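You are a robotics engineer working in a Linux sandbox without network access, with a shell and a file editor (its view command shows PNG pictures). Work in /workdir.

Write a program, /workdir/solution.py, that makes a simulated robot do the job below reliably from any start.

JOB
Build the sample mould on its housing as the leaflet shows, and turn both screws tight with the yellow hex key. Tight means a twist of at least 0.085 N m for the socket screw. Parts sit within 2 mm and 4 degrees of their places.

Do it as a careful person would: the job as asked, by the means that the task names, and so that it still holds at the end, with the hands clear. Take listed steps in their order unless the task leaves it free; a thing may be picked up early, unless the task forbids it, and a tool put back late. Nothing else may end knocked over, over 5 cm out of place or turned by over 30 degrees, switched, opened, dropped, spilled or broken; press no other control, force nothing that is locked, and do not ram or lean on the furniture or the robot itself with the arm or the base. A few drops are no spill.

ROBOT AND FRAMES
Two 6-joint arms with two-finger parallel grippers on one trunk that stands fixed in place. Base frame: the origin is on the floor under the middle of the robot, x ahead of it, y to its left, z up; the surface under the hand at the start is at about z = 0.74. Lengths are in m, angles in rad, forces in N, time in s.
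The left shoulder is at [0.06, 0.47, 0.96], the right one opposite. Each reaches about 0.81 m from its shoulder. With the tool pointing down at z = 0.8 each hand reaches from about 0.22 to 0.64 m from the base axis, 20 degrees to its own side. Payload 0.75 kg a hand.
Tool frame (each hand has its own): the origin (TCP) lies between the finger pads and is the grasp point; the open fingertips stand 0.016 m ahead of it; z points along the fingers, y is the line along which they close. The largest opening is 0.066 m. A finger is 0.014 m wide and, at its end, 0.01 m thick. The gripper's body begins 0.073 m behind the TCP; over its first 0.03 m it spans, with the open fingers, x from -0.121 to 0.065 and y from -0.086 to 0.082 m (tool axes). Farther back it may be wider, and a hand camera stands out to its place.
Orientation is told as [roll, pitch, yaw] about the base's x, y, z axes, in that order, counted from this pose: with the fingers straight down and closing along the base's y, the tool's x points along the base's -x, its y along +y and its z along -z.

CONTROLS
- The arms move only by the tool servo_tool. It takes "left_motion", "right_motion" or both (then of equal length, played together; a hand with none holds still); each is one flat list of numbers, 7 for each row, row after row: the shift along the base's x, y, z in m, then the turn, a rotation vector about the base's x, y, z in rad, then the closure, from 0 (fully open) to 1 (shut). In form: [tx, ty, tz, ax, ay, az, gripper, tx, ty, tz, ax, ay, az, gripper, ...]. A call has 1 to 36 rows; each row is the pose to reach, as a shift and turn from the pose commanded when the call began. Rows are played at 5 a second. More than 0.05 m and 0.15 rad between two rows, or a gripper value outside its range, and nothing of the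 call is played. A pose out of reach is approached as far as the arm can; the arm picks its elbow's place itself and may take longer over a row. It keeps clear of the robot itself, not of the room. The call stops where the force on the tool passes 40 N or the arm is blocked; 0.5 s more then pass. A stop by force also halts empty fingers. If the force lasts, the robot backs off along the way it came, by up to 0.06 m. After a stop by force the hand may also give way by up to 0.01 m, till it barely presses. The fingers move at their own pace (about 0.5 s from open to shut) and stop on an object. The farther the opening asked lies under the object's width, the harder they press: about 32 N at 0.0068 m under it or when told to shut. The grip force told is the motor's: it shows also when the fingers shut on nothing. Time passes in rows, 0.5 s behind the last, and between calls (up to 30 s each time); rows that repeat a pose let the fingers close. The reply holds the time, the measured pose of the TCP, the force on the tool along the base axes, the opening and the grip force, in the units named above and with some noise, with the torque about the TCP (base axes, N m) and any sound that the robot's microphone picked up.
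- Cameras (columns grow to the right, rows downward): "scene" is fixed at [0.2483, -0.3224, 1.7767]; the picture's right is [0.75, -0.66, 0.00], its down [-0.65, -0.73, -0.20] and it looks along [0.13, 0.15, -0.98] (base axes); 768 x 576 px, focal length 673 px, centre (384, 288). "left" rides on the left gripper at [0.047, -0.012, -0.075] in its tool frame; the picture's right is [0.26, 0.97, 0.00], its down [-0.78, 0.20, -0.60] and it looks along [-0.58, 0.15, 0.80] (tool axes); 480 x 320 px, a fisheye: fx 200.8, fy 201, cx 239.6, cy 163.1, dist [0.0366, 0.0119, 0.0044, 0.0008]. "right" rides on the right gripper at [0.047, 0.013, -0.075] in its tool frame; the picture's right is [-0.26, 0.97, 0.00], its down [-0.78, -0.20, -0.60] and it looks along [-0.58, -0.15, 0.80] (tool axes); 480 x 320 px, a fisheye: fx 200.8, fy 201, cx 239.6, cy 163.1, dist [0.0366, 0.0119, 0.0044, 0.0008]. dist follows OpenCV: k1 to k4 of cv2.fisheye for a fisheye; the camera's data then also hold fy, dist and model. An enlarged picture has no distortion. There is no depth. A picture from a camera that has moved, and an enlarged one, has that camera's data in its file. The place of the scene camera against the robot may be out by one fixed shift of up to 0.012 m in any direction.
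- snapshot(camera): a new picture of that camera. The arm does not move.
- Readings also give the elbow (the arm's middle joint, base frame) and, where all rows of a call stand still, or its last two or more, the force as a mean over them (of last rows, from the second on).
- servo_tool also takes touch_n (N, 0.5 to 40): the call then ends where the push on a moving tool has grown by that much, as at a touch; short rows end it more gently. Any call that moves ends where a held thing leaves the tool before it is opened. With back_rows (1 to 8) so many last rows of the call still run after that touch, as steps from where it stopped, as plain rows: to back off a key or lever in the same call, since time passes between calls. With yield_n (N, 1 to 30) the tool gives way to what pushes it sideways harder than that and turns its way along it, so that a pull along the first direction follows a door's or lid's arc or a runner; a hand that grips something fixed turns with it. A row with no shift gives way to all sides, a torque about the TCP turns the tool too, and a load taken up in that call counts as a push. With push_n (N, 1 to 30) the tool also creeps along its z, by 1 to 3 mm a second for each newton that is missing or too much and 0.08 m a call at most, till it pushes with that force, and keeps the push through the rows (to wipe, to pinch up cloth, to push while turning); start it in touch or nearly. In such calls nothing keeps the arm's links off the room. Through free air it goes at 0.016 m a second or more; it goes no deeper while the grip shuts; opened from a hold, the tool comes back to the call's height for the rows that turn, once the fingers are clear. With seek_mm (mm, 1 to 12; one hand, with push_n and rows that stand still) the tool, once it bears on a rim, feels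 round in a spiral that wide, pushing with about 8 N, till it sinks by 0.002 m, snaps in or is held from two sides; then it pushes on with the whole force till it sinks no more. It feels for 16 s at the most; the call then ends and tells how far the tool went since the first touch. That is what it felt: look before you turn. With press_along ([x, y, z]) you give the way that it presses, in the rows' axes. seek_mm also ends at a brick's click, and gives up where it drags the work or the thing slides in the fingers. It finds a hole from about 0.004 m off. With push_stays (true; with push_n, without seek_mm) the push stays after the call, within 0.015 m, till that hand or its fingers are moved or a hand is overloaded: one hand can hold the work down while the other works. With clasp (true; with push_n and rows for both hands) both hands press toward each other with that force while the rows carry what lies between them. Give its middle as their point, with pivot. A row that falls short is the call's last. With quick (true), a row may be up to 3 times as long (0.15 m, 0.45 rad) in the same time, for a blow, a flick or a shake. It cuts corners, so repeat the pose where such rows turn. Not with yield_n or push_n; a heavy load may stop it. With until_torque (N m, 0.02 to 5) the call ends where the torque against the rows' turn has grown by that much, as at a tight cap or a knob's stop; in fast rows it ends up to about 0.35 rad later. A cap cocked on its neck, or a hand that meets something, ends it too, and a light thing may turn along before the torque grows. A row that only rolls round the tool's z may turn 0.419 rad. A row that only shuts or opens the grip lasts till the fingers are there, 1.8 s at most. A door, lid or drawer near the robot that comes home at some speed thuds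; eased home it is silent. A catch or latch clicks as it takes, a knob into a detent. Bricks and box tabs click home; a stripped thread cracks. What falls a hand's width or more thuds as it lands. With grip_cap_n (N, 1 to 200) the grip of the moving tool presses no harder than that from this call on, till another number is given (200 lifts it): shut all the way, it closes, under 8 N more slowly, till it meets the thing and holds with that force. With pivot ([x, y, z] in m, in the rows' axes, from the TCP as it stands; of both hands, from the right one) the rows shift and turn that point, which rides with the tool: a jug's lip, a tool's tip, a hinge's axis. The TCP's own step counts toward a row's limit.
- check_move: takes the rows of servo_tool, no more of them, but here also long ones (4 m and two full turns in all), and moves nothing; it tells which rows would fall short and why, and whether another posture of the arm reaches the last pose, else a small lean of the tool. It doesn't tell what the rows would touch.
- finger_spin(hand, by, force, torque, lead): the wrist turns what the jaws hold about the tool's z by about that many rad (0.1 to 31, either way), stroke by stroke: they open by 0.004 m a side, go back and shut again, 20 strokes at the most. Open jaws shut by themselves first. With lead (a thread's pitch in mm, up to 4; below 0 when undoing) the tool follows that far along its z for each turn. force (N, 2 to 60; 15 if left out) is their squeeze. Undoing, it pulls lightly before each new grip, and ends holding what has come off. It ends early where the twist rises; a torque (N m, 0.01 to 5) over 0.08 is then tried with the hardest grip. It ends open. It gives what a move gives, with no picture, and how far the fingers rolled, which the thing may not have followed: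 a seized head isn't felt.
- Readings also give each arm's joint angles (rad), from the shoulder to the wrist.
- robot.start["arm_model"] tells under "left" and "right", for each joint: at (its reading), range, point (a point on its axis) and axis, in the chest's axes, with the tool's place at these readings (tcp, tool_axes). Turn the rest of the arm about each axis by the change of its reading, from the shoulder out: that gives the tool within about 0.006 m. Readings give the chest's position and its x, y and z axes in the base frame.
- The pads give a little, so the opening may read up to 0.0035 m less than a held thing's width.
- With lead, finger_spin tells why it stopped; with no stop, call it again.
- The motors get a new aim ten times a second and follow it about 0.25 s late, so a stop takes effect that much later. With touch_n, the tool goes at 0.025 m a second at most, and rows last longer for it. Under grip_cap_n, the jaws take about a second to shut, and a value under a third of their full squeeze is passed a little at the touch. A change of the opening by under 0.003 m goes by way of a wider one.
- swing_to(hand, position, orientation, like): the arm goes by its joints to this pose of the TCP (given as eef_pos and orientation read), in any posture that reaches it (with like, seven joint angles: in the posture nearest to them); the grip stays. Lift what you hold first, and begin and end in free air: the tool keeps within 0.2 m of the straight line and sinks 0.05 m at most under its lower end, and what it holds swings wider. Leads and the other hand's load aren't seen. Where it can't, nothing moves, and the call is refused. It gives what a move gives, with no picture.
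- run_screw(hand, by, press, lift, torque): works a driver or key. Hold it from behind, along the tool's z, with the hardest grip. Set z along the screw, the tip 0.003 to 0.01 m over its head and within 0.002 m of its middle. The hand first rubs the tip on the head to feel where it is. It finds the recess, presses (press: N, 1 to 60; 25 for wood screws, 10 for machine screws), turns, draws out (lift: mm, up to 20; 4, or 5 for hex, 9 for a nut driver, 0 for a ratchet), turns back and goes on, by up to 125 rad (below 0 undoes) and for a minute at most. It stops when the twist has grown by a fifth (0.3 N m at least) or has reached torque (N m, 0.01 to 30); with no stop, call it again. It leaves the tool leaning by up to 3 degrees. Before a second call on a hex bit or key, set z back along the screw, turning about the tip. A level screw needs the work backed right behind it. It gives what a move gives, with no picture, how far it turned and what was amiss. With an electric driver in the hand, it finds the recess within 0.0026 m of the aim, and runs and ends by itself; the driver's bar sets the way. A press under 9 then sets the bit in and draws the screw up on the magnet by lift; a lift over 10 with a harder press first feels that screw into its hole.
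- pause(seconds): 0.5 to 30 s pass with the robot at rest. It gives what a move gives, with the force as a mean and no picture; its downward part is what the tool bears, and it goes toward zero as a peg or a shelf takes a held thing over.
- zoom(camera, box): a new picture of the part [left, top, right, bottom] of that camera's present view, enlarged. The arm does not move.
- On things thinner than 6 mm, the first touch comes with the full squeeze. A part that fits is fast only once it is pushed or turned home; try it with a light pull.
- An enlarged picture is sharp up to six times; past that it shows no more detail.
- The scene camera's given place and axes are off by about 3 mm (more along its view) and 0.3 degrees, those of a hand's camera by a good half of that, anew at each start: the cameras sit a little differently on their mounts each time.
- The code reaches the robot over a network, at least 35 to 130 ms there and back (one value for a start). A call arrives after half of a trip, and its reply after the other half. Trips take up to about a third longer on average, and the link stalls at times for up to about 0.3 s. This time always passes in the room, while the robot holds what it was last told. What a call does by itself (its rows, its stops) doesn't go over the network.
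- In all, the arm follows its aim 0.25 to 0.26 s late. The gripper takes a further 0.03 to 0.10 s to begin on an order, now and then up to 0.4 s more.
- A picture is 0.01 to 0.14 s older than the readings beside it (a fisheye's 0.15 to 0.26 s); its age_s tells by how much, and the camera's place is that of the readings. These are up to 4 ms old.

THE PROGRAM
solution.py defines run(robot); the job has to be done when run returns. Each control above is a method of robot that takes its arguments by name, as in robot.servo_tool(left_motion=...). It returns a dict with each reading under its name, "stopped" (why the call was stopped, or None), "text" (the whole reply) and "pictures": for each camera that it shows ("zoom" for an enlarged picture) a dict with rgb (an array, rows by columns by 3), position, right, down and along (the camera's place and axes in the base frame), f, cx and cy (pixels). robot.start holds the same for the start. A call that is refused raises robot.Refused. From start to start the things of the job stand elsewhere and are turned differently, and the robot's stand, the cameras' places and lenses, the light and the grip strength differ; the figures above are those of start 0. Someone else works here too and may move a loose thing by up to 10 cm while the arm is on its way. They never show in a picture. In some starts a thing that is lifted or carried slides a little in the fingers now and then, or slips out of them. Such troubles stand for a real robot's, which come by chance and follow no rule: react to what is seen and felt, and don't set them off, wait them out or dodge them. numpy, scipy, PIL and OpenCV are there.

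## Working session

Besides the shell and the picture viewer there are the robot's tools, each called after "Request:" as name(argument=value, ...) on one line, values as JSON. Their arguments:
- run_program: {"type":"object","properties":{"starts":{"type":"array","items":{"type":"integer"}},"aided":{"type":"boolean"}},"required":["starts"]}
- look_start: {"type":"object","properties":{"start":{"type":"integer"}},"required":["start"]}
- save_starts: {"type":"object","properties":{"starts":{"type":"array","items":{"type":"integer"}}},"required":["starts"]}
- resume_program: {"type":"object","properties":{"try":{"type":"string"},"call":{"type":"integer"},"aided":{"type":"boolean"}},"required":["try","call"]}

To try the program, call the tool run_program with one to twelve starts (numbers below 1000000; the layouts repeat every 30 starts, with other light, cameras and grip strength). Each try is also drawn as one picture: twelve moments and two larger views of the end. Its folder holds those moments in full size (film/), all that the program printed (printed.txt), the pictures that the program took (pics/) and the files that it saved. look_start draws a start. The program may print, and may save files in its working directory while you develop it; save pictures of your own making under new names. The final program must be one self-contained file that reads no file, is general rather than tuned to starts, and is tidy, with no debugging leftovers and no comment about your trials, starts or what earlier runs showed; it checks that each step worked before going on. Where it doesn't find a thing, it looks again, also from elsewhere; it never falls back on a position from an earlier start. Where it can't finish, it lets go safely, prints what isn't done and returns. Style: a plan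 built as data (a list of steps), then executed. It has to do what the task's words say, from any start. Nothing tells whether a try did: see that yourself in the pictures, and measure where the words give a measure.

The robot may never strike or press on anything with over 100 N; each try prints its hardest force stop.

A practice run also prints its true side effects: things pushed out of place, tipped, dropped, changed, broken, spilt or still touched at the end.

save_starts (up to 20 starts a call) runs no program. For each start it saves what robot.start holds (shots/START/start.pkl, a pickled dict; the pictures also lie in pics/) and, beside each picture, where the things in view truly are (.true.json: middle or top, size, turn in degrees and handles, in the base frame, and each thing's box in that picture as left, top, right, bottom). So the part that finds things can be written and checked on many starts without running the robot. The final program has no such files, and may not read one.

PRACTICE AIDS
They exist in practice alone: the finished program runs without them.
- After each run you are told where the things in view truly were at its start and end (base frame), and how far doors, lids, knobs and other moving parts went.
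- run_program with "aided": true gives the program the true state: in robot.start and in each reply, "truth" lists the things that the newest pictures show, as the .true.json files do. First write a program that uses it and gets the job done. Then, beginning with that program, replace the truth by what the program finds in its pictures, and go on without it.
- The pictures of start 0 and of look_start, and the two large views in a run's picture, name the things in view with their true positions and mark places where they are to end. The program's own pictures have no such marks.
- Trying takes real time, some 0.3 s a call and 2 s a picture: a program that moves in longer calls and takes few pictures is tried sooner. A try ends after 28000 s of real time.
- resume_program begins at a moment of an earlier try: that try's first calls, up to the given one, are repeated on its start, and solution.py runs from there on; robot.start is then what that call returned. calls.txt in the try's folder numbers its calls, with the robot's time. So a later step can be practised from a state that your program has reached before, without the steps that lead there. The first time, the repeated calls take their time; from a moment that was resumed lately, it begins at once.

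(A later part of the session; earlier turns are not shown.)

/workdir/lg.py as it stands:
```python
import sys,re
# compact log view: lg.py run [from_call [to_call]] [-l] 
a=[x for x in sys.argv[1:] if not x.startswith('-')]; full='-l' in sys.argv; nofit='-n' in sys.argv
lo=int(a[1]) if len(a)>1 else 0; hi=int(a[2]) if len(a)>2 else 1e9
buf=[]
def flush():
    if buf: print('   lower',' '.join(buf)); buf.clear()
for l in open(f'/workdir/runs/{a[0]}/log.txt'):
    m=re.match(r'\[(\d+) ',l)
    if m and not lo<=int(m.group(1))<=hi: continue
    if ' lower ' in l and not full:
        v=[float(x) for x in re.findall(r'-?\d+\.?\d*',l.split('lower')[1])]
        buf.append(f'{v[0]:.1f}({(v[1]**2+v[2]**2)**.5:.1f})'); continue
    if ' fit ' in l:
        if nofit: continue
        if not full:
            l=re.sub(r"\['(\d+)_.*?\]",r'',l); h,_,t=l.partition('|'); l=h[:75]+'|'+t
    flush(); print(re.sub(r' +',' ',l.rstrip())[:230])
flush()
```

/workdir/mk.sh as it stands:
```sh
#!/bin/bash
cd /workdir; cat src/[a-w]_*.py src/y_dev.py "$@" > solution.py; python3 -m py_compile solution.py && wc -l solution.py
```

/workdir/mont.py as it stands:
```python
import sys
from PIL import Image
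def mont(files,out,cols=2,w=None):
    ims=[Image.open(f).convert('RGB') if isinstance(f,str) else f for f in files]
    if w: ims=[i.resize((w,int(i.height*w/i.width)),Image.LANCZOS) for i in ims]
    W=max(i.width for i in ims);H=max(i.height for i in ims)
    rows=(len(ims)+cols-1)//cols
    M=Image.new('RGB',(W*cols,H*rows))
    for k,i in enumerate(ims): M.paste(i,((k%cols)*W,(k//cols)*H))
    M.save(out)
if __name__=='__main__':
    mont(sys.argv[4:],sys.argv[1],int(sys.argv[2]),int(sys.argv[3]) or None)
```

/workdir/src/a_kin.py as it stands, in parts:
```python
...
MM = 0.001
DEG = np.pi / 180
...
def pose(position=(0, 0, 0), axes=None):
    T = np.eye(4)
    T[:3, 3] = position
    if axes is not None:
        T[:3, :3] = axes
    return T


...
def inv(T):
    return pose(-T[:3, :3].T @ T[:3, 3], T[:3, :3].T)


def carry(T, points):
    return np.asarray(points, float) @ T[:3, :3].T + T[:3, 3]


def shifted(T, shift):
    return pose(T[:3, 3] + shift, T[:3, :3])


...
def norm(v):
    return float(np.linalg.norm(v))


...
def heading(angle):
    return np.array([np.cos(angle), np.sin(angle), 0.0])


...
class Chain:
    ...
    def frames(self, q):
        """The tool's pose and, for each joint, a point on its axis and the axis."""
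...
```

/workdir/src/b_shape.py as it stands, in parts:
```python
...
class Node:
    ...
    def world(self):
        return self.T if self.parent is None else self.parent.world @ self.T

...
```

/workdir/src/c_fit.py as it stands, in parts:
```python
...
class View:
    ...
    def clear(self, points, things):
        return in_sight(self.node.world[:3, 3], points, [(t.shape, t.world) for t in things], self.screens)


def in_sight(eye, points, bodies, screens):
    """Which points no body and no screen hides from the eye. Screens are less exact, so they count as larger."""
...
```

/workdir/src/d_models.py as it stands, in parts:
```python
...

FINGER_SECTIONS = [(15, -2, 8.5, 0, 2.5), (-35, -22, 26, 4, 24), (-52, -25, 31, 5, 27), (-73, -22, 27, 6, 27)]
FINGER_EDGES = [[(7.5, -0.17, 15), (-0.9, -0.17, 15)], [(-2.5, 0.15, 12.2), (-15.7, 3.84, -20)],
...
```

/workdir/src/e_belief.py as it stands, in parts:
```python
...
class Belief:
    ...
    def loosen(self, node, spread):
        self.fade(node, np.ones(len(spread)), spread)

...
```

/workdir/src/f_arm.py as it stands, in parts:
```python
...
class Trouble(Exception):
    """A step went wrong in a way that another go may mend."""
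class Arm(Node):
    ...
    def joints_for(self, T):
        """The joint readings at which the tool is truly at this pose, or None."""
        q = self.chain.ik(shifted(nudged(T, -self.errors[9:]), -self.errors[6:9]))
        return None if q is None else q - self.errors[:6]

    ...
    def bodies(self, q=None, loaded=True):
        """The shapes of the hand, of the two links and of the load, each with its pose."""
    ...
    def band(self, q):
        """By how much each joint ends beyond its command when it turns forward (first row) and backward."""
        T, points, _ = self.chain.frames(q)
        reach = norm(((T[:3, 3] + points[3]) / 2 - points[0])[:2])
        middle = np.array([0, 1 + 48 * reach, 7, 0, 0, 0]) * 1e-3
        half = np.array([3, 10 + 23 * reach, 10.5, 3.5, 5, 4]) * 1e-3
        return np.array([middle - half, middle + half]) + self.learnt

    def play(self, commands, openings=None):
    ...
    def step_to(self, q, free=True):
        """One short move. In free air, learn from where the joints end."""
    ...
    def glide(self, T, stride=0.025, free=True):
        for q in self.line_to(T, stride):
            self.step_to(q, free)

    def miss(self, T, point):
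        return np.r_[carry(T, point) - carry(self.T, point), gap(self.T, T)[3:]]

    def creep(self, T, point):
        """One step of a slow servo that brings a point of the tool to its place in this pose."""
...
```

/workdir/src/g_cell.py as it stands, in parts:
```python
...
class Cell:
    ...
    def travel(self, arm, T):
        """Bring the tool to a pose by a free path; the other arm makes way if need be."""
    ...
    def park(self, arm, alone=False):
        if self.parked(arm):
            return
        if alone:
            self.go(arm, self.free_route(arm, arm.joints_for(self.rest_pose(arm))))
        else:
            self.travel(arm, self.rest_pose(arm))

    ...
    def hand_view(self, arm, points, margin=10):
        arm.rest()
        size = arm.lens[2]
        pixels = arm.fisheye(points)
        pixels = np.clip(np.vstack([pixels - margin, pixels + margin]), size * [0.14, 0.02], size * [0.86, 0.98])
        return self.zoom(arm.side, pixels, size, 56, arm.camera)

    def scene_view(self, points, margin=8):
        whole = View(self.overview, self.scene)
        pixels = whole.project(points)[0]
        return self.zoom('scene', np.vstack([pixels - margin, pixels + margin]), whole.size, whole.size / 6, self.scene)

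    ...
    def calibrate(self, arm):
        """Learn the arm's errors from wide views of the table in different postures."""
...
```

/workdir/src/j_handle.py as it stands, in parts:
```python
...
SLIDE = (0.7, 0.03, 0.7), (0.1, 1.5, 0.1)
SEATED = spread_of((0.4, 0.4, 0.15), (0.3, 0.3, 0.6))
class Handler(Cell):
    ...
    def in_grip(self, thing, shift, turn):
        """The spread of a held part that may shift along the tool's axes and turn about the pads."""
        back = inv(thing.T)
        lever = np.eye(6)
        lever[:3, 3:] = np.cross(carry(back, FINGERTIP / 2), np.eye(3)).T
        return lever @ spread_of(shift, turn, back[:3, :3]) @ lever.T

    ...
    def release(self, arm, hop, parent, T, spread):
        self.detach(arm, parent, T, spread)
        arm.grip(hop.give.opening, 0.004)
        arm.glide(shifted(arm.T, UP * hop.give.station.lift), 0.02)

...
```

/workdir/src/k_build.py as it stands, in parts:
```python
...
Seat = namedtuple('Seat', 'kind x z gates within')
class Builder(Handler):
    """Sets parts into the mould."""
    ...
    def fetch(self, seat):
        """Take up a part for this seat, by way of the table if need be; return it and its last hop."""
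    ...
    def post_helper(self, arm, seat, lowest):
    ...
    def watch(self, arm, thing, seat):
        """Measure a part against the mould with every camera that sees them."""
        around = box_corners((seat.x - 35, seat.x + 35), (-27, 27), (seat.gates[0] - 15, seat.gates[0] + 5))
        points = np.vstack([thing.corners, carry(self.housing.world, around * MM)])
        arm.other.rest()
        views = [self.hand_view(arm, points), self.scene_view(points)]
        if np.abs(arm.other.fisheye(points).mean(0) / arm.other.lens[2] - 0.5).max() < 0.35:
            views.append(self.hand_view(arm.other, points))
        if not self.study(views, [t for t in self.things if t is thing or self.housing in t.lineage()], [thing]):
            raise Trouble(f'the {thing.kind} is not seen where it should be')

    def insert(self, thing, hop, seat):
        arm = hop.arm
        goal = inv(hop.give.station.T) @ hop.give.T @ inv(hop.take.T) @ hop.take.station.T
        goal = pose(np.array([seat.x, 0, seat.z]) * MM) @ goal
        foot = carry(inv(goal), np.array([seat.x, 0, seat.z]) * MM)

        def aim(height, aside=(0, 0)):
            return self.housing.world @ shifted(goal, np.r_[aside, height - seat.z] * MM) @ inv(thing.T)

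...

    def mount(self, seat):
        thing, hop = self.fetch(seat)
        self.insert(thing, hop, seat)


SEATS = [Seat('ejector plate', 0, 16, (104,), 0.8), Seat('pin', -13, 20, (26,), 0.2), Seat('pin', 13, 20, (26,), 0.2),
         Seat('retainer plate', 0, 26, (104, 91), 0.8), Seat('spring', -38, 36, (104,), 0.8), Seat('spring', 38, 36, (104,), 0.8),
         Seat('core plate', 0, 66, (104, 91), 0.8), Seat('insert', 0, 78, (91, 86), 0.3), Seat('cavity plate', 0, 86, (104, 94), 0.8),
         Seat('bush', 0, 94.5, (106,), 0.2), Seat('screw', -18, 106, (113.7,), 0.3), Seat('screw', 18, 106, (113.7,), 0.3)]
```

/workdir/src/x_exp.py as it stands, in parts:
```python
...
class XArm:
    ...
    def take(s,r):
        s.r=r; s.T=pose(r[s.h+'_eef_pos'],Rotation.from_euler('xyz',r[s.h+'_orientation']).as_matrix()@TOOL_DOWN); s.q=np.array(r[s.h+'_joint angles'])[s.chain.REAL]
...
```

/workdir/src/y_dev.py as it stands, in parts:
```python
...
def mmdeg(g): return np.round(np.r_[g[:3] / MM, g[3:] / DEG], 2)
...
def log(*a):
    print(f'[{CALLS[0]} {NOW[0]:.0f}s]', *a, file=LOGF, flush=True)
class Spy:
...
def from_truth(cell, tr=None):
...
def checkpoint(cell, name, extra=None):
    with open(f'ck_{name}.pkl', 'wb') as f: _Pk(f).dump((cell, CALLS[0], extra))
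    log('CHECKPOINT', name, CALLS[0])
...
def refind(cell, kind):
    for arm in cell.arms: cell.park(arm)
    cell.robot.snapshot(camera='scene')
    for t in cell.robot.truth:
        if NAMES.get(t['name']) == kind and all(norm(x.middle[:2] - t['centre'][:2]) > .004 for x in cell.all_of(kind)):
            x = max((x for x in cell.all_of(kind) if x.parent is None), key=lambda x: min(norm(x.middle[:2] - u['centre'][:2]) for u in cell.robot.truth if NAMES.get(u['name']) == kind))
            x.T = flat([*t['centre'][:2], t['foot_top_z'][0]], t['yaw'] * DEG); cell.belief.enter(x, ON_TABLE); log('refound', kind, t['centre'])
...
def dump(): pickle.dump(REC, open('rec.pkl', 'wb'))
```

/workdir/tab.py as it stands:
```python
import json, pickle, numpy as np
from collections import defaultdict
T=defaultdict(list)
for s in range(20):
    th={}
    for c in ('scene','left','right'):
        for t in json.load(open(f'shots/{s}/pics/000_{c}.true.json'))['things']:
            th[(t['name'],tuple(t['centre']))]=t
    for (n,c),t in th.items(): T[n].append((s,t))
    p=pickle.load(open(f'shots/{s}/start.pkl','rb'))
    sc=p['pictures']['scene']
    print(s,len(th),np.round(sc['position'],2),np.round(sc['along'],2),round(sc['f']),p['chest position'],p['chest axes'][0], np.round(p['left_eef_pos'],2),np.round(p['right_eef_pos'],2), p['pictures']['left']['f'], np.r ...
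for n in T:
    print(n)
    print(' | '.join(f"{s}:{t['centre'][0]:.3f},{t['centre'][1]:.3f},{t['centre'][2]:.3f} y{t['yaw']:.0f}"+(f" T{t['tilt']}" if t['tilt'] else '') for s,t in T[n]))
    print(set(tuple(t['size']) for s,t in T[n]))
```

```bash
cd /workdir; python3 - <<'E'
import re
p='src/f_arm.py'; s=open(p).read()
s=s.replace("""        T, points, _ = self.chain.frames(q)
        reach = norm(((T[:3, 3] + points[3]) / 2 - points[0])[:2])
        middle = np.array([0, 1 + 48 * reach, 7, 0, 0, 0]) * 1e-3
        half = np.array([3, 10 + 23 * reach, 10.5, 3.5, 5, 4]) * 1e-3
""","""        T, points, _ = self.chain.frames(q)
        reach = norm(((T[:3, 3] + points[3]) / 2 - points[0])[:2])
        load = MASSES.get(self.held.kind, 0) * norm((T[:3, 3] - points[0])[:2]) if self.held else 0
        middle = np.array([0, 1 + 48 * reach + 45 * load, 7 + 24 * load, 0, 0, 0]) * 1e-3
        half = np.array([3, 10 + 23 * reach + 15 * load, 10.5, 3.5, 5, 4]) * 1e-3
""")
open(p,'w').write(s)
p='src/d_models.py'; s=open(p).read()
s=s.replace("""FINGER_SECTIONS =""","""MASSES = {'core plate': 0.33, 'cavity plate': 0.33, 'ejector plate': 0.12, 'retainer plate': 0.12, 'insert': 0.06}

FINGER_SECTIONS =""",1)
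open(p,'w').write(s)
p='src/k_build.py'; s=open(p).read()
a=s.index("    def insert(self"); b=s.index("SEATS = [")
s=s[:a]+'''    def mount(self, seat):
        thing, hop = self.fetch(seat)
        place = pose(np.array([seat.x, 0, seat.z]) * MM)
        goal = place @ inv(hop.give.station.T) @ hop.give.T @ inv(hop.take.T) @ hop.take.station.T
        Insertion(self, hop.arm, seat, goal).run()
        self.release(hop.arm, hop, self.housing, goal, SEATED)
        self.watch(hop.arm, thing, seat)


class Insertion:
    """Lowers a held part to its goal in the housing's axes."""

    def __init__(self, cell, arm, seat, goal):
        self.cell, self.arm, self.thing, self.seat, self.goal = cell, arm, arm.held, seat, goal
        self.foot = carry(inv(goal), np.array([seat.x, 0, seat.z]) * MM)
        self.aside = np.zeros(2)

    def aim(self, height):
        T = shifted(self.goal, np.r_[self.aside, height - self.seat.z] * MM)
        return self.cell.housing.world @ T @ inv(self.thing.T)

    @property
    def height(self):
        return carry(inv(self.cell.housing.world) @ self.thing.world, self.foot)[2] / MM

    def measure(self, slid):
        if slid:
            self.cell.belief.loosen(self.thing, self.cell.in_grip(self.thing, *SLIDE))
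        self.cell.watch(self.arm, self.thing, self.seat)

    def lower(self):
        """Go down, slowly and only when well aimed at each gate, till the part stops; is it home?"""
        arm, seat, point, stalls = self.arm, self.seat, carry(self.thing.T, self.foot), 0
        for count in range(50):
            height = self.height
            gates = [gate for gate in seat.gates if gate < height + 2]
            ahead = height - max(gates + [seat.z])
            astray = norm(arm.miss(self.aim(height), point)[:2]) / MM - seat.within - 0.02 * count
            log('  lower', round(height, 1), mmdeg(arm.miss(self.aim(height), point)), arm.wrench[:3], stalls)
            if height < seat.z - 0.3 or stalls > (3 if height < seat.z + 1.5 else 5):
                break
            step = min(2.5, ahead + 1 - 1.5 * astray) if gates and ahead > 0.5 and not stalls else 2.5 + 1.5 * stalls
            if ahead > 7 and not stalls:
                arm.step_to(arm.joints_for(self.aim(height - min(ahead - 4, 9))), free=False)
            else:
                arm.creep(self.aim(height - step), point)
            stalls = stalls + 1 if step > 2 and height - self.height < 0.3 else 0
        return self.height < seat.z + 2.8

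    def run(self):
        arm, seat = self.arm, self.seat
        self.cell.travel(arm, self.aim(seat.gates[0] + 14))
        self.cell.post_helper(arm, seat, self.aim(seat.z))
        self.measure(slid=True)
        arm.glide(self.aim(seat.gates[0] + 3.5), 0.006)
        for attempt in range(12):
            self.measure(slid=attempt > 0)
            if self.lower():
                return
            log(' STUCK', self.height)
            self.aside = 0.45 * np.sqrt(attempt) * heading(2.4 * attempt)[:2]
            arm.glide(self.aim(self.height + 3.5), free=False)
        raise Trouble(f'the {self.thing.kind} does not go in')


'''+s[b:]
s=s.replace("""        views = [self.hand_view(arm, points), self.scene_view(points)]
""","""        views = [self.hand_view(arm, points)]
        screens = [body for either in self.arms for body in either.bodies(loaded=False)]
        if in_sight(self.scene.world[:3, 3], points, [], screens).mean() > 0.3:
            views.append(self.scene_view(points))
""")
s=s.replace("Seat('pin', -13, 20, (26,), 0.2), Seat('pin', 13, 20, (26,), 0.2)","Seat('pin', -13, 20.5, (26,), 0.2), Seat('pin', 13, 20.5, (26,), 0.2)")
open(p,'w').write(s)
E
cat > e13.py <<'E'
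SHORT=[Seat('cavity plate',0,66,(104,),.8),Seat('bush',0,74.5,(86,),.2),Seat('screw',-18,86,(93.7,),.3),Seat('screw',18,86,(93.7,),.3)]
def run(robot):
    cell=Builder(Spy(robot))
    try:
        L,R=cell.arms
        from_truth(cell)
        cell.park(R); cell.park(L); cell.robot.snapshot(camera='scene'); cell.things.clear(); from_truth(cell,cell.robot.truth)
        cell.calibrate(L); cell.park(L); cell.calibrate(R)
        for arm in cell.arms: log(arm.side,arm.errors[:6]/DEG,arm.errors[6:9]/MM,mmdeg(arm.errors[9:]))
        checkpoint(cell,'0')
        for k,seat in enumerate(SHORT):
            log('#####',seat.kind)
            try: cell.mount(seat)
            except Trouble as e:
                if 'not where' not in str(e) or L.held or R.held: raise
                log('TROUBLE',e); refind(cell,seat.kind); cell.mount(seat)
            checkpoint(cell,str(k+1))
    except Trouble as e:
        log('TROUBLE',e); print('TROUBLE',e)
    dump()
E
./mk.sh e13.py; python3 tab.py | grep -E "^(0|3|6|14) |start" | head -20; python3 - <<'E'
import json,glob
for s in (0,3,6,14):
    d=json.load(open(glob.glob(f'/workdir/shots/{s}/pics/*scene*.true.json')[0])); d=d if isinstance(d,list) else d.get('things',d)
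    print(s,[(t['name'][:8],t['centre']) for t in d if t['name'][:3] in('eje','cav','spr','soc')])
E
```

```text
1709 solution.py
0 13 [ 0.25 -0.32  1.78] [ 0.13  0.15 -0.98] 673 [-0.0, -0.0002, 0.9601] [1.0, 0.0, 0.0] [0.29 0.   1.04] [ 0.35 -0.35  1.03] 200.8 [0.06 0.47 0.  ]
3 13 [ 0.03 -0.78  1.44] [ 0.41  0.59 -0.69] 692 [0.0001, 0.0001, 0.9598] [1.0, -0.0002, 0.0] [0.29 0.05 1.07] [ 0.32 -0.27  1.08] 200.8 [0.06 0.47 0.  ]
6 13 [ 0.26 -0.23  1.89] [ 0.2   0.1  -0.98] 691 [0.0, -0.0001, 0.96] [1.0, -0.0002, 0.0] [0.33 0.13 1.04] [ 0.32 -0.14  1.  ] 200.8 [0.06 0.47 0.  ]
14 12 [0.31 0.93 1.72] [ 0.09 -0.73 -0.67] 791 [-0.0001, -0.0001, 0.9599] [1.0, 0.0, 0.0] [0.33 0.14 1.05] [ 0.34 -0.09  1.  ] 200.8 [0.06 0.47 0.  ]
0 [('ejector ', [0.416, -0.101, 0.745]), ('cavity p', [0.55, -0.375, 0.75]), ('sprue bu', [0.357, -0.547, 0.753]), ('ejector ', [0.38, 0.055, 0.78]), ('ejector ', [0.38, 0.018, 0.78]), ('socket s', [0.295, -0.217, 0.75]), ('socket s', [0.315, -0.311, 0.75])]
3 [('ejector ', [0.391, 0.129, 0.745]), ('cavity p', [0.477, -0.447, 0.75]), ('sprue bu', [0.268, -0.494, 0.753]), ('ejector ', [0.33, 0.005, 0.78]), ('ejector ', [0.33, -0.032, 0.78]), ('socket s', [0.28, -0.163, 0.75]), ('socket s', [0.392, -0.306, 0.75])]
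6 [('ejector ', [0.573, 0.119, 0.745]), ('cavity p', [0.394, -0.578, 0.75]), ('sprue bu', [0.39, -0.14, 0.753]), ('ejector ', [0.38, 0.105, 0.78]), ('ejector ', [0.38, 0.068, 0.78]), ('socket s', [0.609, -0.22, 0.75]), ('socket s', [0.504, -0.347, 0.75])]
14 [('ejector ', [0.412, 0.234, 0.745]), ('cavity p', [0.594, -0.293, 0.75]), ('sprue bu', [0.473, -0.127, 0.753]), ('ejector ', [0.43, 0.105, 0.78]), ('ejector ', [0.43, 0.068, 0.78]), ('socket s', [0.671, -0.49, 0.75]), ('socket s', [0.364, -0.507, 0.75])]
```

Request:
run_program(starts=[0,3,14], aided=true)

```text
start 0: the program ran to its end; ended at 218 s after 184 calls; force stops 0; side effects: md screw0 is still touched; picture: runs/020_start0/film.png
truly, at the start (base frame, m): ejector plate middle [0.416, -0.101, 0.745], turned -173.0 degrees; retainer plate middle [0.592, 0.051, 0.745], turned -87.0 degrees; core plate middle [0.462, 0.029, 0.75], turned -102.0 degrees; core insert middle [0.384, -0.186, 0.748], turned -89.0 degrees; cavity plate middle [0.55, -0.375, 0.75], turned -91.0 degrees; sprue bush middle [0.357, -0.547, 0.753], turned -26.0 degrees; ejector pin middle [0.38, 0.055, 0.78], turned -90.0 degrees; return spring middle [0.657, -0.167, 0.754], turned 146.0 degrees; ejector pin middle [0.38, 0.018, 0.78], turned -90.0 degrees; return spring middle [0.405, -0.381, 0.754], turned 110.0 degrees; socket screw middle [0.295, -0.217, 0.75], turned -8.0 degrees; socket screw middle [0.315, -0.311, 0.75], turned 170.0 degrees; t-handle hex key middle [0.47, -0.53, 0.796], turned -90.0 degrees
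truly, at the end (base frame, m): ejector plate middle [0.416, -0.101, 0.745], turned -173.0 degrees; retainer plate middle [0.592, 0.051, 0.745], turned -87.0 degrees; core plate middle [0.462, 0.029, 0.75], turned -102.0 degrees; core insert middle [0.384, -0.186, 0.748], turned -89.0 degrees; cavity plate middle [0.55, -0.15, 0.816], turned -90.0 degrees; sprue bush middle [0.55, -0.149, 0.828], turned -89.0 degrees; ejector pin middle [0.38, 0.055, 0.78], turned -90.0 degrees; return spring middle [0.657, -0.167, 0.754], turned 146.0 degrees; ejector pin middle [0.38, 0.018, 0.78], turned -90.0 degrees; return spring middle [0.405, -0.381, 0.754], turned 110.0 degrees; socket screw middle [0.294, -0.219, 0.786], turned -8.0 degrees; socket screw middle [0.315, -0.311, 0.75], turned 170.0 degrees; t-handle hex key middle [0.47, -0.53, 0.796], turned -90.0 degrees
TROUBLE the screw is not where it was

start 3: the program ran to its end; ended at 318 s after 275 calls; force stops 0; side effects: none; picture: runs/020_start3/film.png
truly, at the start (base frame, m): ejector plate middle [0.391, 0.129, 0.745], turned 139.0 degrees; retainer plate middle [0.605, 0.188, 0.745], turned -52.0 degrees; core plate middle [0.564, 0.032, 0.75], turned 70.0 degrees; core insert middle [0.329, -0.195, 0.748], turned 43.0 degrees; cavity plate middle [0.477, -0.447, 0.75], turned -103.0 degrees; sprue bush middle [0.268, -0.494, 0.753], turned -156.0 degrees; ejector pin middle [0.33, 0.005, 0.78], turned -90.0 degrees; return spring middle [0.43, 0.231, 0.754], turned 92.0 degrees; ejector pin middle [0.33, -0.032, 0.78], turned -90.0 degrees; return spring middle [0.372, -0.271, 0.754], turned 146.0 degrees; socket screw middle [0.28, -0.163, 0.75], turned 79.0 degrees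; socket screw middle [0.392, -0.306, 0.75], turned -14.0 degrees; t-handle hex key middle [0.42, -0.58, 0.796], turned -90.0 degrees
truly, at the end (base frame, m): ejector plate middle [0.391, 0.129, 0.745], turned 139.0 degrees; retainer plate middle [0.605, 0.188, 0.745], turned -52.0 degrees; core plate middle [0.564, 0.032, 0.75], turned 70.0 degrees; core insert middle [0.329, -0.195, 0.748], turned 43.0 degrees; cavity plate middle [0.5, -0.2, 0.816], turned -90.0 degrees; sprue bush middle [0.5, -0.2, 0.828], turned 89.0 degrees; ejector pin middle [0.33, 0.005, 0.78], turned -90.0 degrees; return spring middle [0.43, 0.231, 0.754], turned 92.0 degrees; ejector pin middle [0.33, -0.032, 0.78], turned -90.0 degrees; return spring middle [0.372, -0.271, 0.754], turned 146.0 degrees; socket screw middle [0.5, -0.182, 0.835], turned -1.0 degrees; socket screw middle [0.5, -0.218, 0.835], turned 151.0 degrees; leaflet middle [0.807, -0.214, 0.873], turned -97.0 degrees; t-handle hex key middle [0.42, -0.58, 0.796], turned -90.0 degrees

start 14: the program ran to its end; ended at 294 s after 239 calls; force stops 0; side effects: md screw0 is still touched; picture: runs/020_start14/film.png
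truly, at the start (base frame, m): ejector plate middle [0.412, 0.234, 0.745], turned -87.0 degrees; retainer plate middle [0.497, -0.033, 0.745], turned 37.0 degrees; core plate middle [0.595, 0.219, 0.75], turned 49.0 degrees; core insert middle [0.409, -0.243, 0.748], turned 1.0 degrees; cavity plate middle [0.594, -0.293, 0.75], turned 154.0 degrees; sprue bush middle [0.473, -0.127, 0.753], turned -66.0 degrees; ejector pin middle [0.43, 0.105, 0.78], turned -90.0 degrees; return spring middle [0.581, 0.041, 0.754], turned 13.0 degrees; ejector pin middle [0.43, 0.068, 0.78], turned -90.0 degrees; return spring middle [0.346, 0.207, 0.754], turned 100.0 degrees; socket screw middle [0.671, -0.49, 0.75], turned 74.0 degrees; socket screw middle [0.364, -0.507, 0.75], turned 144.0 degrees
truly, at the end (base frame, m): ejector plate middle [0.412, 0.234, 0.745], turned -87.0 degrees; retainer plate middle [0.497, -0.033, 0.745], turned 37.0 degrees; core plate middle [0.595, 0.219, 0.75], turned 49.0 degrees; core insert middle [0.409, -0.243, 0.748], turned 1.0 degrees; cavity plate middle [0.6, -0.1, 0.816], turned -90.0 degrees; sprue bush middle [0.601, -0.1, 0.828], turned -90.0 degrees; ejector pin middle [0.43, 0.105, 0.78], turned -90.0 degrees; return spring middle [0.581, 0.041, 0.754], turned 13.0 degrees; ejector pin middle [0.43, 0.068, 0.78], turned -90.0 degrees; return spring middle [0.346, 0.207, 0.754], turned 100.0 degrees; socket screw middle [0.6, -0.084, 0.852], turned 179.0 degrees; socket screw middle [0.364, -0.507, 0.75], turned 144.0 degrees; leaflet middle [0.843, -0.182, 0.873], turned -105.0 degrees; t-handle hex key middle [0.52, -0.48, 0.796], turned -90.0 degrees
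TROUBLE the screw is not seen where it should be
```

```bash
cd /workdir; for r in 020_start3 020_start14; do python3 lg.py $r -n | cut -c1-330; done; python3 lg.py 020_start0 165;  python3 lg.py 020_start14 215
```

```text
[24 57s] left [-0.0778 0.1928 -0.2377 0.5577 0.9932 -1.666 ] [2.4673 1.8719 0.4105] [ 0. -0. 0. -0. -0. 0.]
[24 57s] right [ 0.434 0.2103 -0.1225 -2.0629 1.4464 2.7234] [3.7649 2.466 0.7685] [-0.07 0.54 -0.12 -0.16 -0.11 -0.1 ]
[24 57s] CHECKPOINT 0 24
[24 57s] ##### cavity plate
[24 57s] chain cavity plate cpu=0.2 right G[2.0, 0.0, 20.0] [0.48, -0.45] dir[0.0, -0.0, -1.0] op64 -> [0.5, -0.2] dir[0.0, -0.0, -1.0] op57
[44 78s] grip right 41.0 -> 49.6 [-0.71 -0.13 0.02 0.05 0.28 -0.06]
   lower 108.1(0.6) 108.3(0.5) 108.1(0.3) 104.5(0.5) 104.2(0.1) 100.5(0.2) 91.9(0.8) 82.8(0.2) 73.8(0.4) 70.3(0.7) 69.2(1.0) 69.3(0.8) 67.8(0.6) 66.7(0.4) 66.5(0.4) 66.5(0.3) 66.5(0.3) 66.5(0.3)
[84 118s] grip right 57.0 -> 56.7 [-0.6 0.08 0.5 -0.01 0.23 -0.06]
[92 123s] CHECKPOINT 1 92
[92 123s] ##### bush
[92 123s] chain bush cpu=0.4 right G[-2.0, 0.0, 31.0] [0.27, -0.49] dir[-0.31, -0.14, -0.94] op40 -> [0.5, -0.2] dir[-0.0, 0.34, -0.94] op33
[108 141s] grip right 17.0 -> 25.3 [ 0.87 0.34 -0.14 0.04 -0.3 -0.13]
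   lower 89.2(0.6) 89.3(0.5) 87.9(0.2) 87.3(0.3) 86.7(1.2) 86.2(0.8) 84.6(0.8) 83.1(0.2) 77.8(0.3) 77.5(0.3) 76.5(0.2) 76.4(0.1) 75.2(0.1) 75.0(0.7) 74.9(0.8) 75.0(0.9) 75.0(1.0)
[148 182s] grip right 33.0 -> 33.3 [-0.19 0.18 0.5 -0.01 0.11 0.04]
[155 186s] CHECKPOINT 2 155
[155 186s] ##### screw
[155 186s] chain screw cpu=0.7 right G[1.0, -0.0, 31.0] [0.28, -0.16] dir[-0.34, 0.07, -0.94] op24 -> [0.5, -0.18] dir[-0.0, 0.34, -0.94] op17
[155 186s] chain screw cpu=1.0 right G[1.0, 0.0, 31.0] [0.39, -0.31] dir[0.09, -0.33, -0.94] op24 -> [0.5, -0.18] dir[-0.0, 0.34, -0.94] op17
[171 207s] grip right 1.0 -> 8.5 [-0.21 -0.3 -0.79 -0.04 0.12 0.02]
   lower 96.7(0.5) 97.1(0.8) 97.6(1.4) 96.1(1.7) 95.7(0.5) 94.3(0.3) 92.1(0.1) 92.1(1.5) 87.9(0.2) 86.5(0.4) 86.5(0.1) 86.4(0.1) 86.5(0.5) 86.4(0.6)
[211 256s] grip right 17.0 -> 16.9 [ 0.02 0.07 0.51 -0.13 0.1 0.09]
[218 260s] CHECKPOINT 3 218
[218 260s] ##### screw
[218 260s] chain screw cpu=1.2 right G[5.0, -0.0, 29.0] [0.39, -0.31] dir[0.05, -0.17, -0.98] op24 -> [0.5, -0.22] dir[-0.0, 0.17, -0.98] op17
[239 283s] grip right 1.0 -> 8.8 [-0.02 0.02 0.17 0.09 -0.1 -0.27]
   lower 95.8(0.7) 96.2(1.5) 94.4(0.7) 93.5(0.5) 92.7(0.2) 92.8(0.4) 91.5(0.3) 91.1(2.1) 87.2(1.0) 85.2(0.4)
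[268 314s] grip right 17.0 -> 17.3 [ 0.77 0.34 -0.93 0.14 -0.27 0.07]
[275 317s] CHECKPOINT 4 275
[24 57s] left [ 0.2849 0.1477 -0.0532 -1.1695 1.5944 1.769 ] [ 4.7254 -0.2733 0.007 ] [-0. -0. 0. 0. -0. 0.]
[24 57s] right [-0.7097 0.41 -0.3991 2.0938 -0.7075 0.9541] [-4.0083 -1.2419 1.728 ] [ 0.16 0.58 0.95 0.06 0.28 -0.08]
[24 57s] CHECKPOINT 0 24
[24 57s] ##### cavity plate
[24 57s] chain cavity plate cpu=0.2 right G[-7.0, -0.0, 22.0] [0.59, -0.29] dir[0.69, -0.33, -0.64] op64 -> [0.6, -0.1] dir[-0.0, 0.77, -0.64] op57
[42 75s] grip right 41.0 -> 49.9 [-0.22 0.14 -0.19 -0. 0.18 -0.08]
   lower 106.9(0.5) 107.0(0.3) 107.0(0.4) 107.0(0.6) 105.4(0.8) 99.9(1.0) 93.5(0.2) 87.4(0.1) 81.8(0.6) 77.2(0.7) 70.3(0.5) 69.0(0.4) 69.0(0.4) 69.0(0.5) 69.0(0.6) 67.4(0.7) 67.1(0.4) 66.6(0.6) 66.5(0.5) 66.6(0.5) 66.6(0.5) 66.5(0.5)
[89 124s] grip right 57.0 -> 56.9 [-0.1 -0. 0.51 0.11 0.04 0.04]
[97 128s] CHECKPOINT 1 97
[97 128s] ##### bush
[97 128s] chain bush cpu=2.0 right G[0.0, 0.0, 30.0] [0.47, -0.13] dir[0.16, 0.07, -0.98] op66 -> [0.36, -0.05] dir[0.17, -0.0, -0.98] op66 ; right G[-9.0, 0.0, 29.0] [0.36, -0.05] dir[0.0, 0.87, -0.5] op40 -> [0.6, -0.1] dir[0.0,
[114 156s] grip right 45.0 -> 53.5 [-0.2 -0.29 -0.2 -0.05 0.1 0. ]
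[132 172s] grip right 66.0 -> 66.2 [0.12 0.7 0.62 0.17 0. 0.03]
[139 177s] chain bush cpu=0.1 right G[-9.0, 0.0, 29.0] [0.36, -0.05] dir[-0.0, 0.87, -0.5] op40 -> [0.6, -0.1] dir[0.0, 0.87, -0.5] op33
[154 195s] grip right 17.0 -> 25.2 [-0.1 -0.28 -0.18 -0.17 0.02 0.17]
   lower 84.9(1.1) 85.2(1.4) 84.9(0.7) 84.9(0.6) 82.8(0.6) 78.8(0.4) 79.1(0.5) 79.1(0.6) 76.0(0.2) 75.4(0.5) 75.4(0.6) 75.3(0.6) 75.4(0.9) 75.3(0.9)
[190 231s] grip right 33.0 -> 33.5 [-0.12 0.2 0.21 0.07 -0.18 0.1 ]
[198 235s] CHECKPOINT 2 198
[198 235s] ##### screw
[198 235s] chain screw cpu=0.5 right G[4.0, 0.0, 28.0] [0.67, -0.49] dir[0.45, -0.46, -0.77] op24 -> [0.6, -0.08] dir[0.32, 0.56, -0.77] op17
[198 235s] chain screw cpu=0.3 right G[4.0, -0.0, 28.0] [0.36, -0.51] dir[0.26, -0.59, -0.77] op24 -> [0.6, -0.08] dir[0.32, 0.56, -0.77] op17
[216 257s] grip right 1.0 -> 9.0 [-0.19 -0.17 0.25 -0.08 0.23 -0. ]
[239 293s] TROUBLE the screw is not seen where it should be
[167 204s] fit Q=0.65 cpu=0.2 screw:0.65/107 | right[1.4, 0.0, -2.6, -0.2, 0.0, -0.1]
[174 209s] fit Q=0.72 cpu=0.1 screw:0.72/108 | right[0.9, 0.2, -1.6, -0.1, 0.0, -0.1]
[178 214s] grip right 1.0 -> 8.2 [ 0.5 -0.19 -0.52 -0.11 -0.13 0.05]
[184 218s] fit Q=0.00 cpu=0.0 |
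[184 218s] TROUBLE the screw is not where it was
[216 257s] grip right 1.0 -> 9.0 [-0.19 -0.17 0.25 -0.08 0.23 -0. ]
[223 262s] fit Q=0.55 cpu=0.1 screw:0.55/19 | screw[-0.4, -0.3, -0.9, -0.4, 0.3, 0.0]
[232 289s] fit Q=0.77 cpu=1.1 housing:0.74/832 cavity :0.84/778 bush:0.75/| screw[-0.2, -0.7, 0.6, -1.6, 0.6, -0.0] right[0.2, 0.1, 0.6, -0.4, 0.2, -0.0] left[-0.3, -0.2, -0.6, -0.1, 0.1, -0.0]
[239 293s] fit Q=0.76 cpu=0.6 housing:0.74/853 cavity :0.84/755 bush:0.72/| right[-0.7, -0.2, -0.3, 0.2, -0.0, -0.1]
[239 293s] TROUBLE the screw is not seen where it should be
```

```bash
cd /workdir; ls runs/020_start3/ov | tail -8; ls runs/020_start14/ov | tail -4; python3 mont.py v/a.png 3 500 $(ls runs/020_start3/ov/* | tail -3) $(ls runs/020_start14/ov/* | tail -3); python3 lg.py 020_start3 200 | grep fit; tail -3 runs/020_start3/calls.txt | cut -c1-200
```

```text
0245_r.jpg
0250_r.jpg
0251_l.jpg
0256_r.jpg
0257_l.jpg
0273_r.jpg
0274_s.jpg
0275_l.jpg
0232_l.jpg
0237_r.jpg
0238_s.jpg
0239_l.jpg
[218 260s] fit Q=0.71 cpu=1.3 housing:0.67/1006 cavity :0.76/878 bush:0.70|
[222 268s] fit Q=0.62 cpu=0.2 spring:0.71/63 screw:0.55/143 | screw[0.9, -0.7, -0.0, -0.0, 0.1, -0.0] right[2.3, -0.1, -1.8, -0.1, 0.0, -0.0]
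[228 272s] fit Q=0.68 cpu=0.2 spring:0.78/73 screw:0.61/152 | right[1.0, 0.1, -0.4, 0.2, -0.1, 0.1]
[245 287s] fit Q=0.57 cpu=0.2 housing:0.51/17 screw:0.54/35 | screw[0.1, 0.0, -0.4, 0.6, -0.1, -0.0] right[-1.0, 0.7, 0.5, 0.0, 0.0, -0.1]
[251 299s] fit Q=0.70 cpu=0.8 housing:0.65/312 cavity :0.79/338 bush:0.67/| screw[0.2, -0.1, 1.7, -0.4, -0.8, -0.0] right[0.8, 0.5, -0.0, 0.2, -0.3, 0.2] left[-0.0, -0.6, -0.0, -0.2, -0.2, -0.1]
[257 303s] fit Q=0.70 cpu=0.4 housing:0.64/343 cavity :0.78/330 bush:0.68/|
[275 317s] fit Q=0.62 cpu=1.5 housing:0.64/948 cavity :0.73/805 bush:0.47/| left[-0.8, 0.6, -1.4, 0.2, 0.4, -0.1]
273 317.3 s zoom
274 317.5 s zoom
275 317.6 s zoom
```

View /workdir/v/a.png

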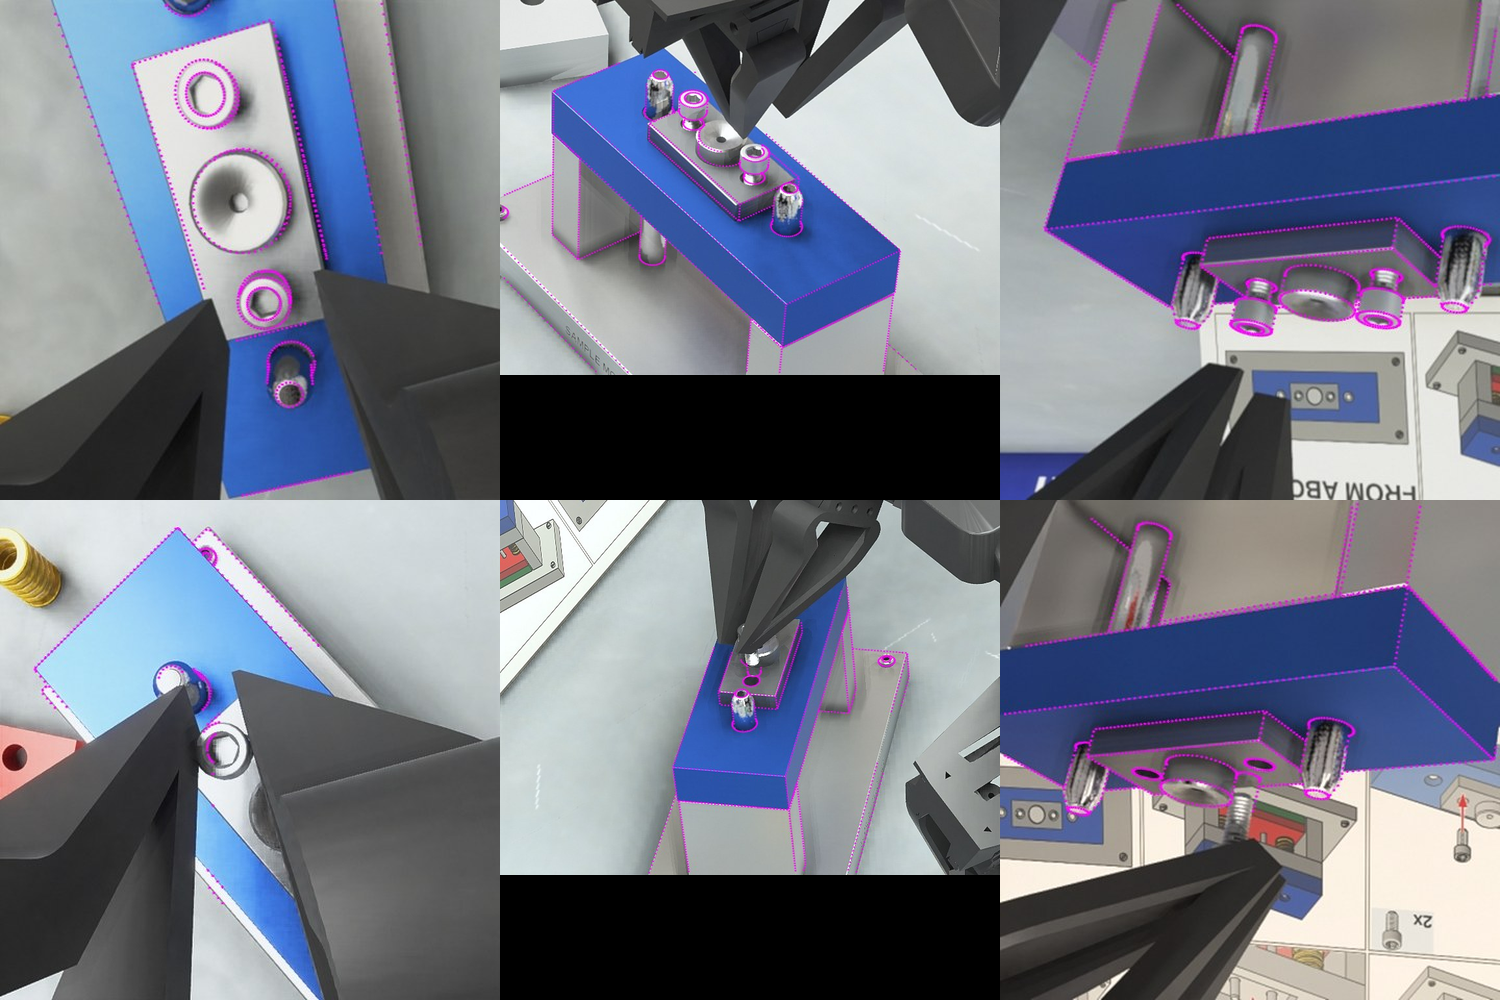

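```bash
cd /workdir; tail -4 runs/020_start14/log.txt | cut -c1-400; python3 mont.py v/a.png 3 500 runs/020_start14/ov/023[0-2]* runs/020_start0/ov/0184* runs/020_start0/ov/0174* runs/020_start14/ov/0223*
```

```text
[223 262s] fit ['0223_r'] Q=0.55 cpu=0.1 screw:0.55/19 | screw[-0.4, -0.3, -0.9, -0.4, 0.3, 0.0]
[232 289s] fit ['0230_r', '0231_s', '0232_l'] Q=0.77 cpu=1.1 housing:0.74/832 cavity :0.84/778 bush:0.75/549 screw:0.52/92 | screw[-0.2, -0.7, 0.6, -1.6, 0.6, -0.0] right[0.2, 0.1, 0.6, -0.4, 0.2, -0.0] left[-0.3, -0.2, -0.6, -0.1, 0.1, -0.0]
[239 293s] fit ['0237_r', '0238_s', '0239_l'] Q=0.76 cpu=0.6 housing:0.74/853 cavity :0.84/755 bush:0.72/475 screw:0.42/70 | right[-0.7, -0.2, -0.3, 0.2, -0.0, -0.1]
[239 293s] TROUBLE the screw is not seen where it should be
```

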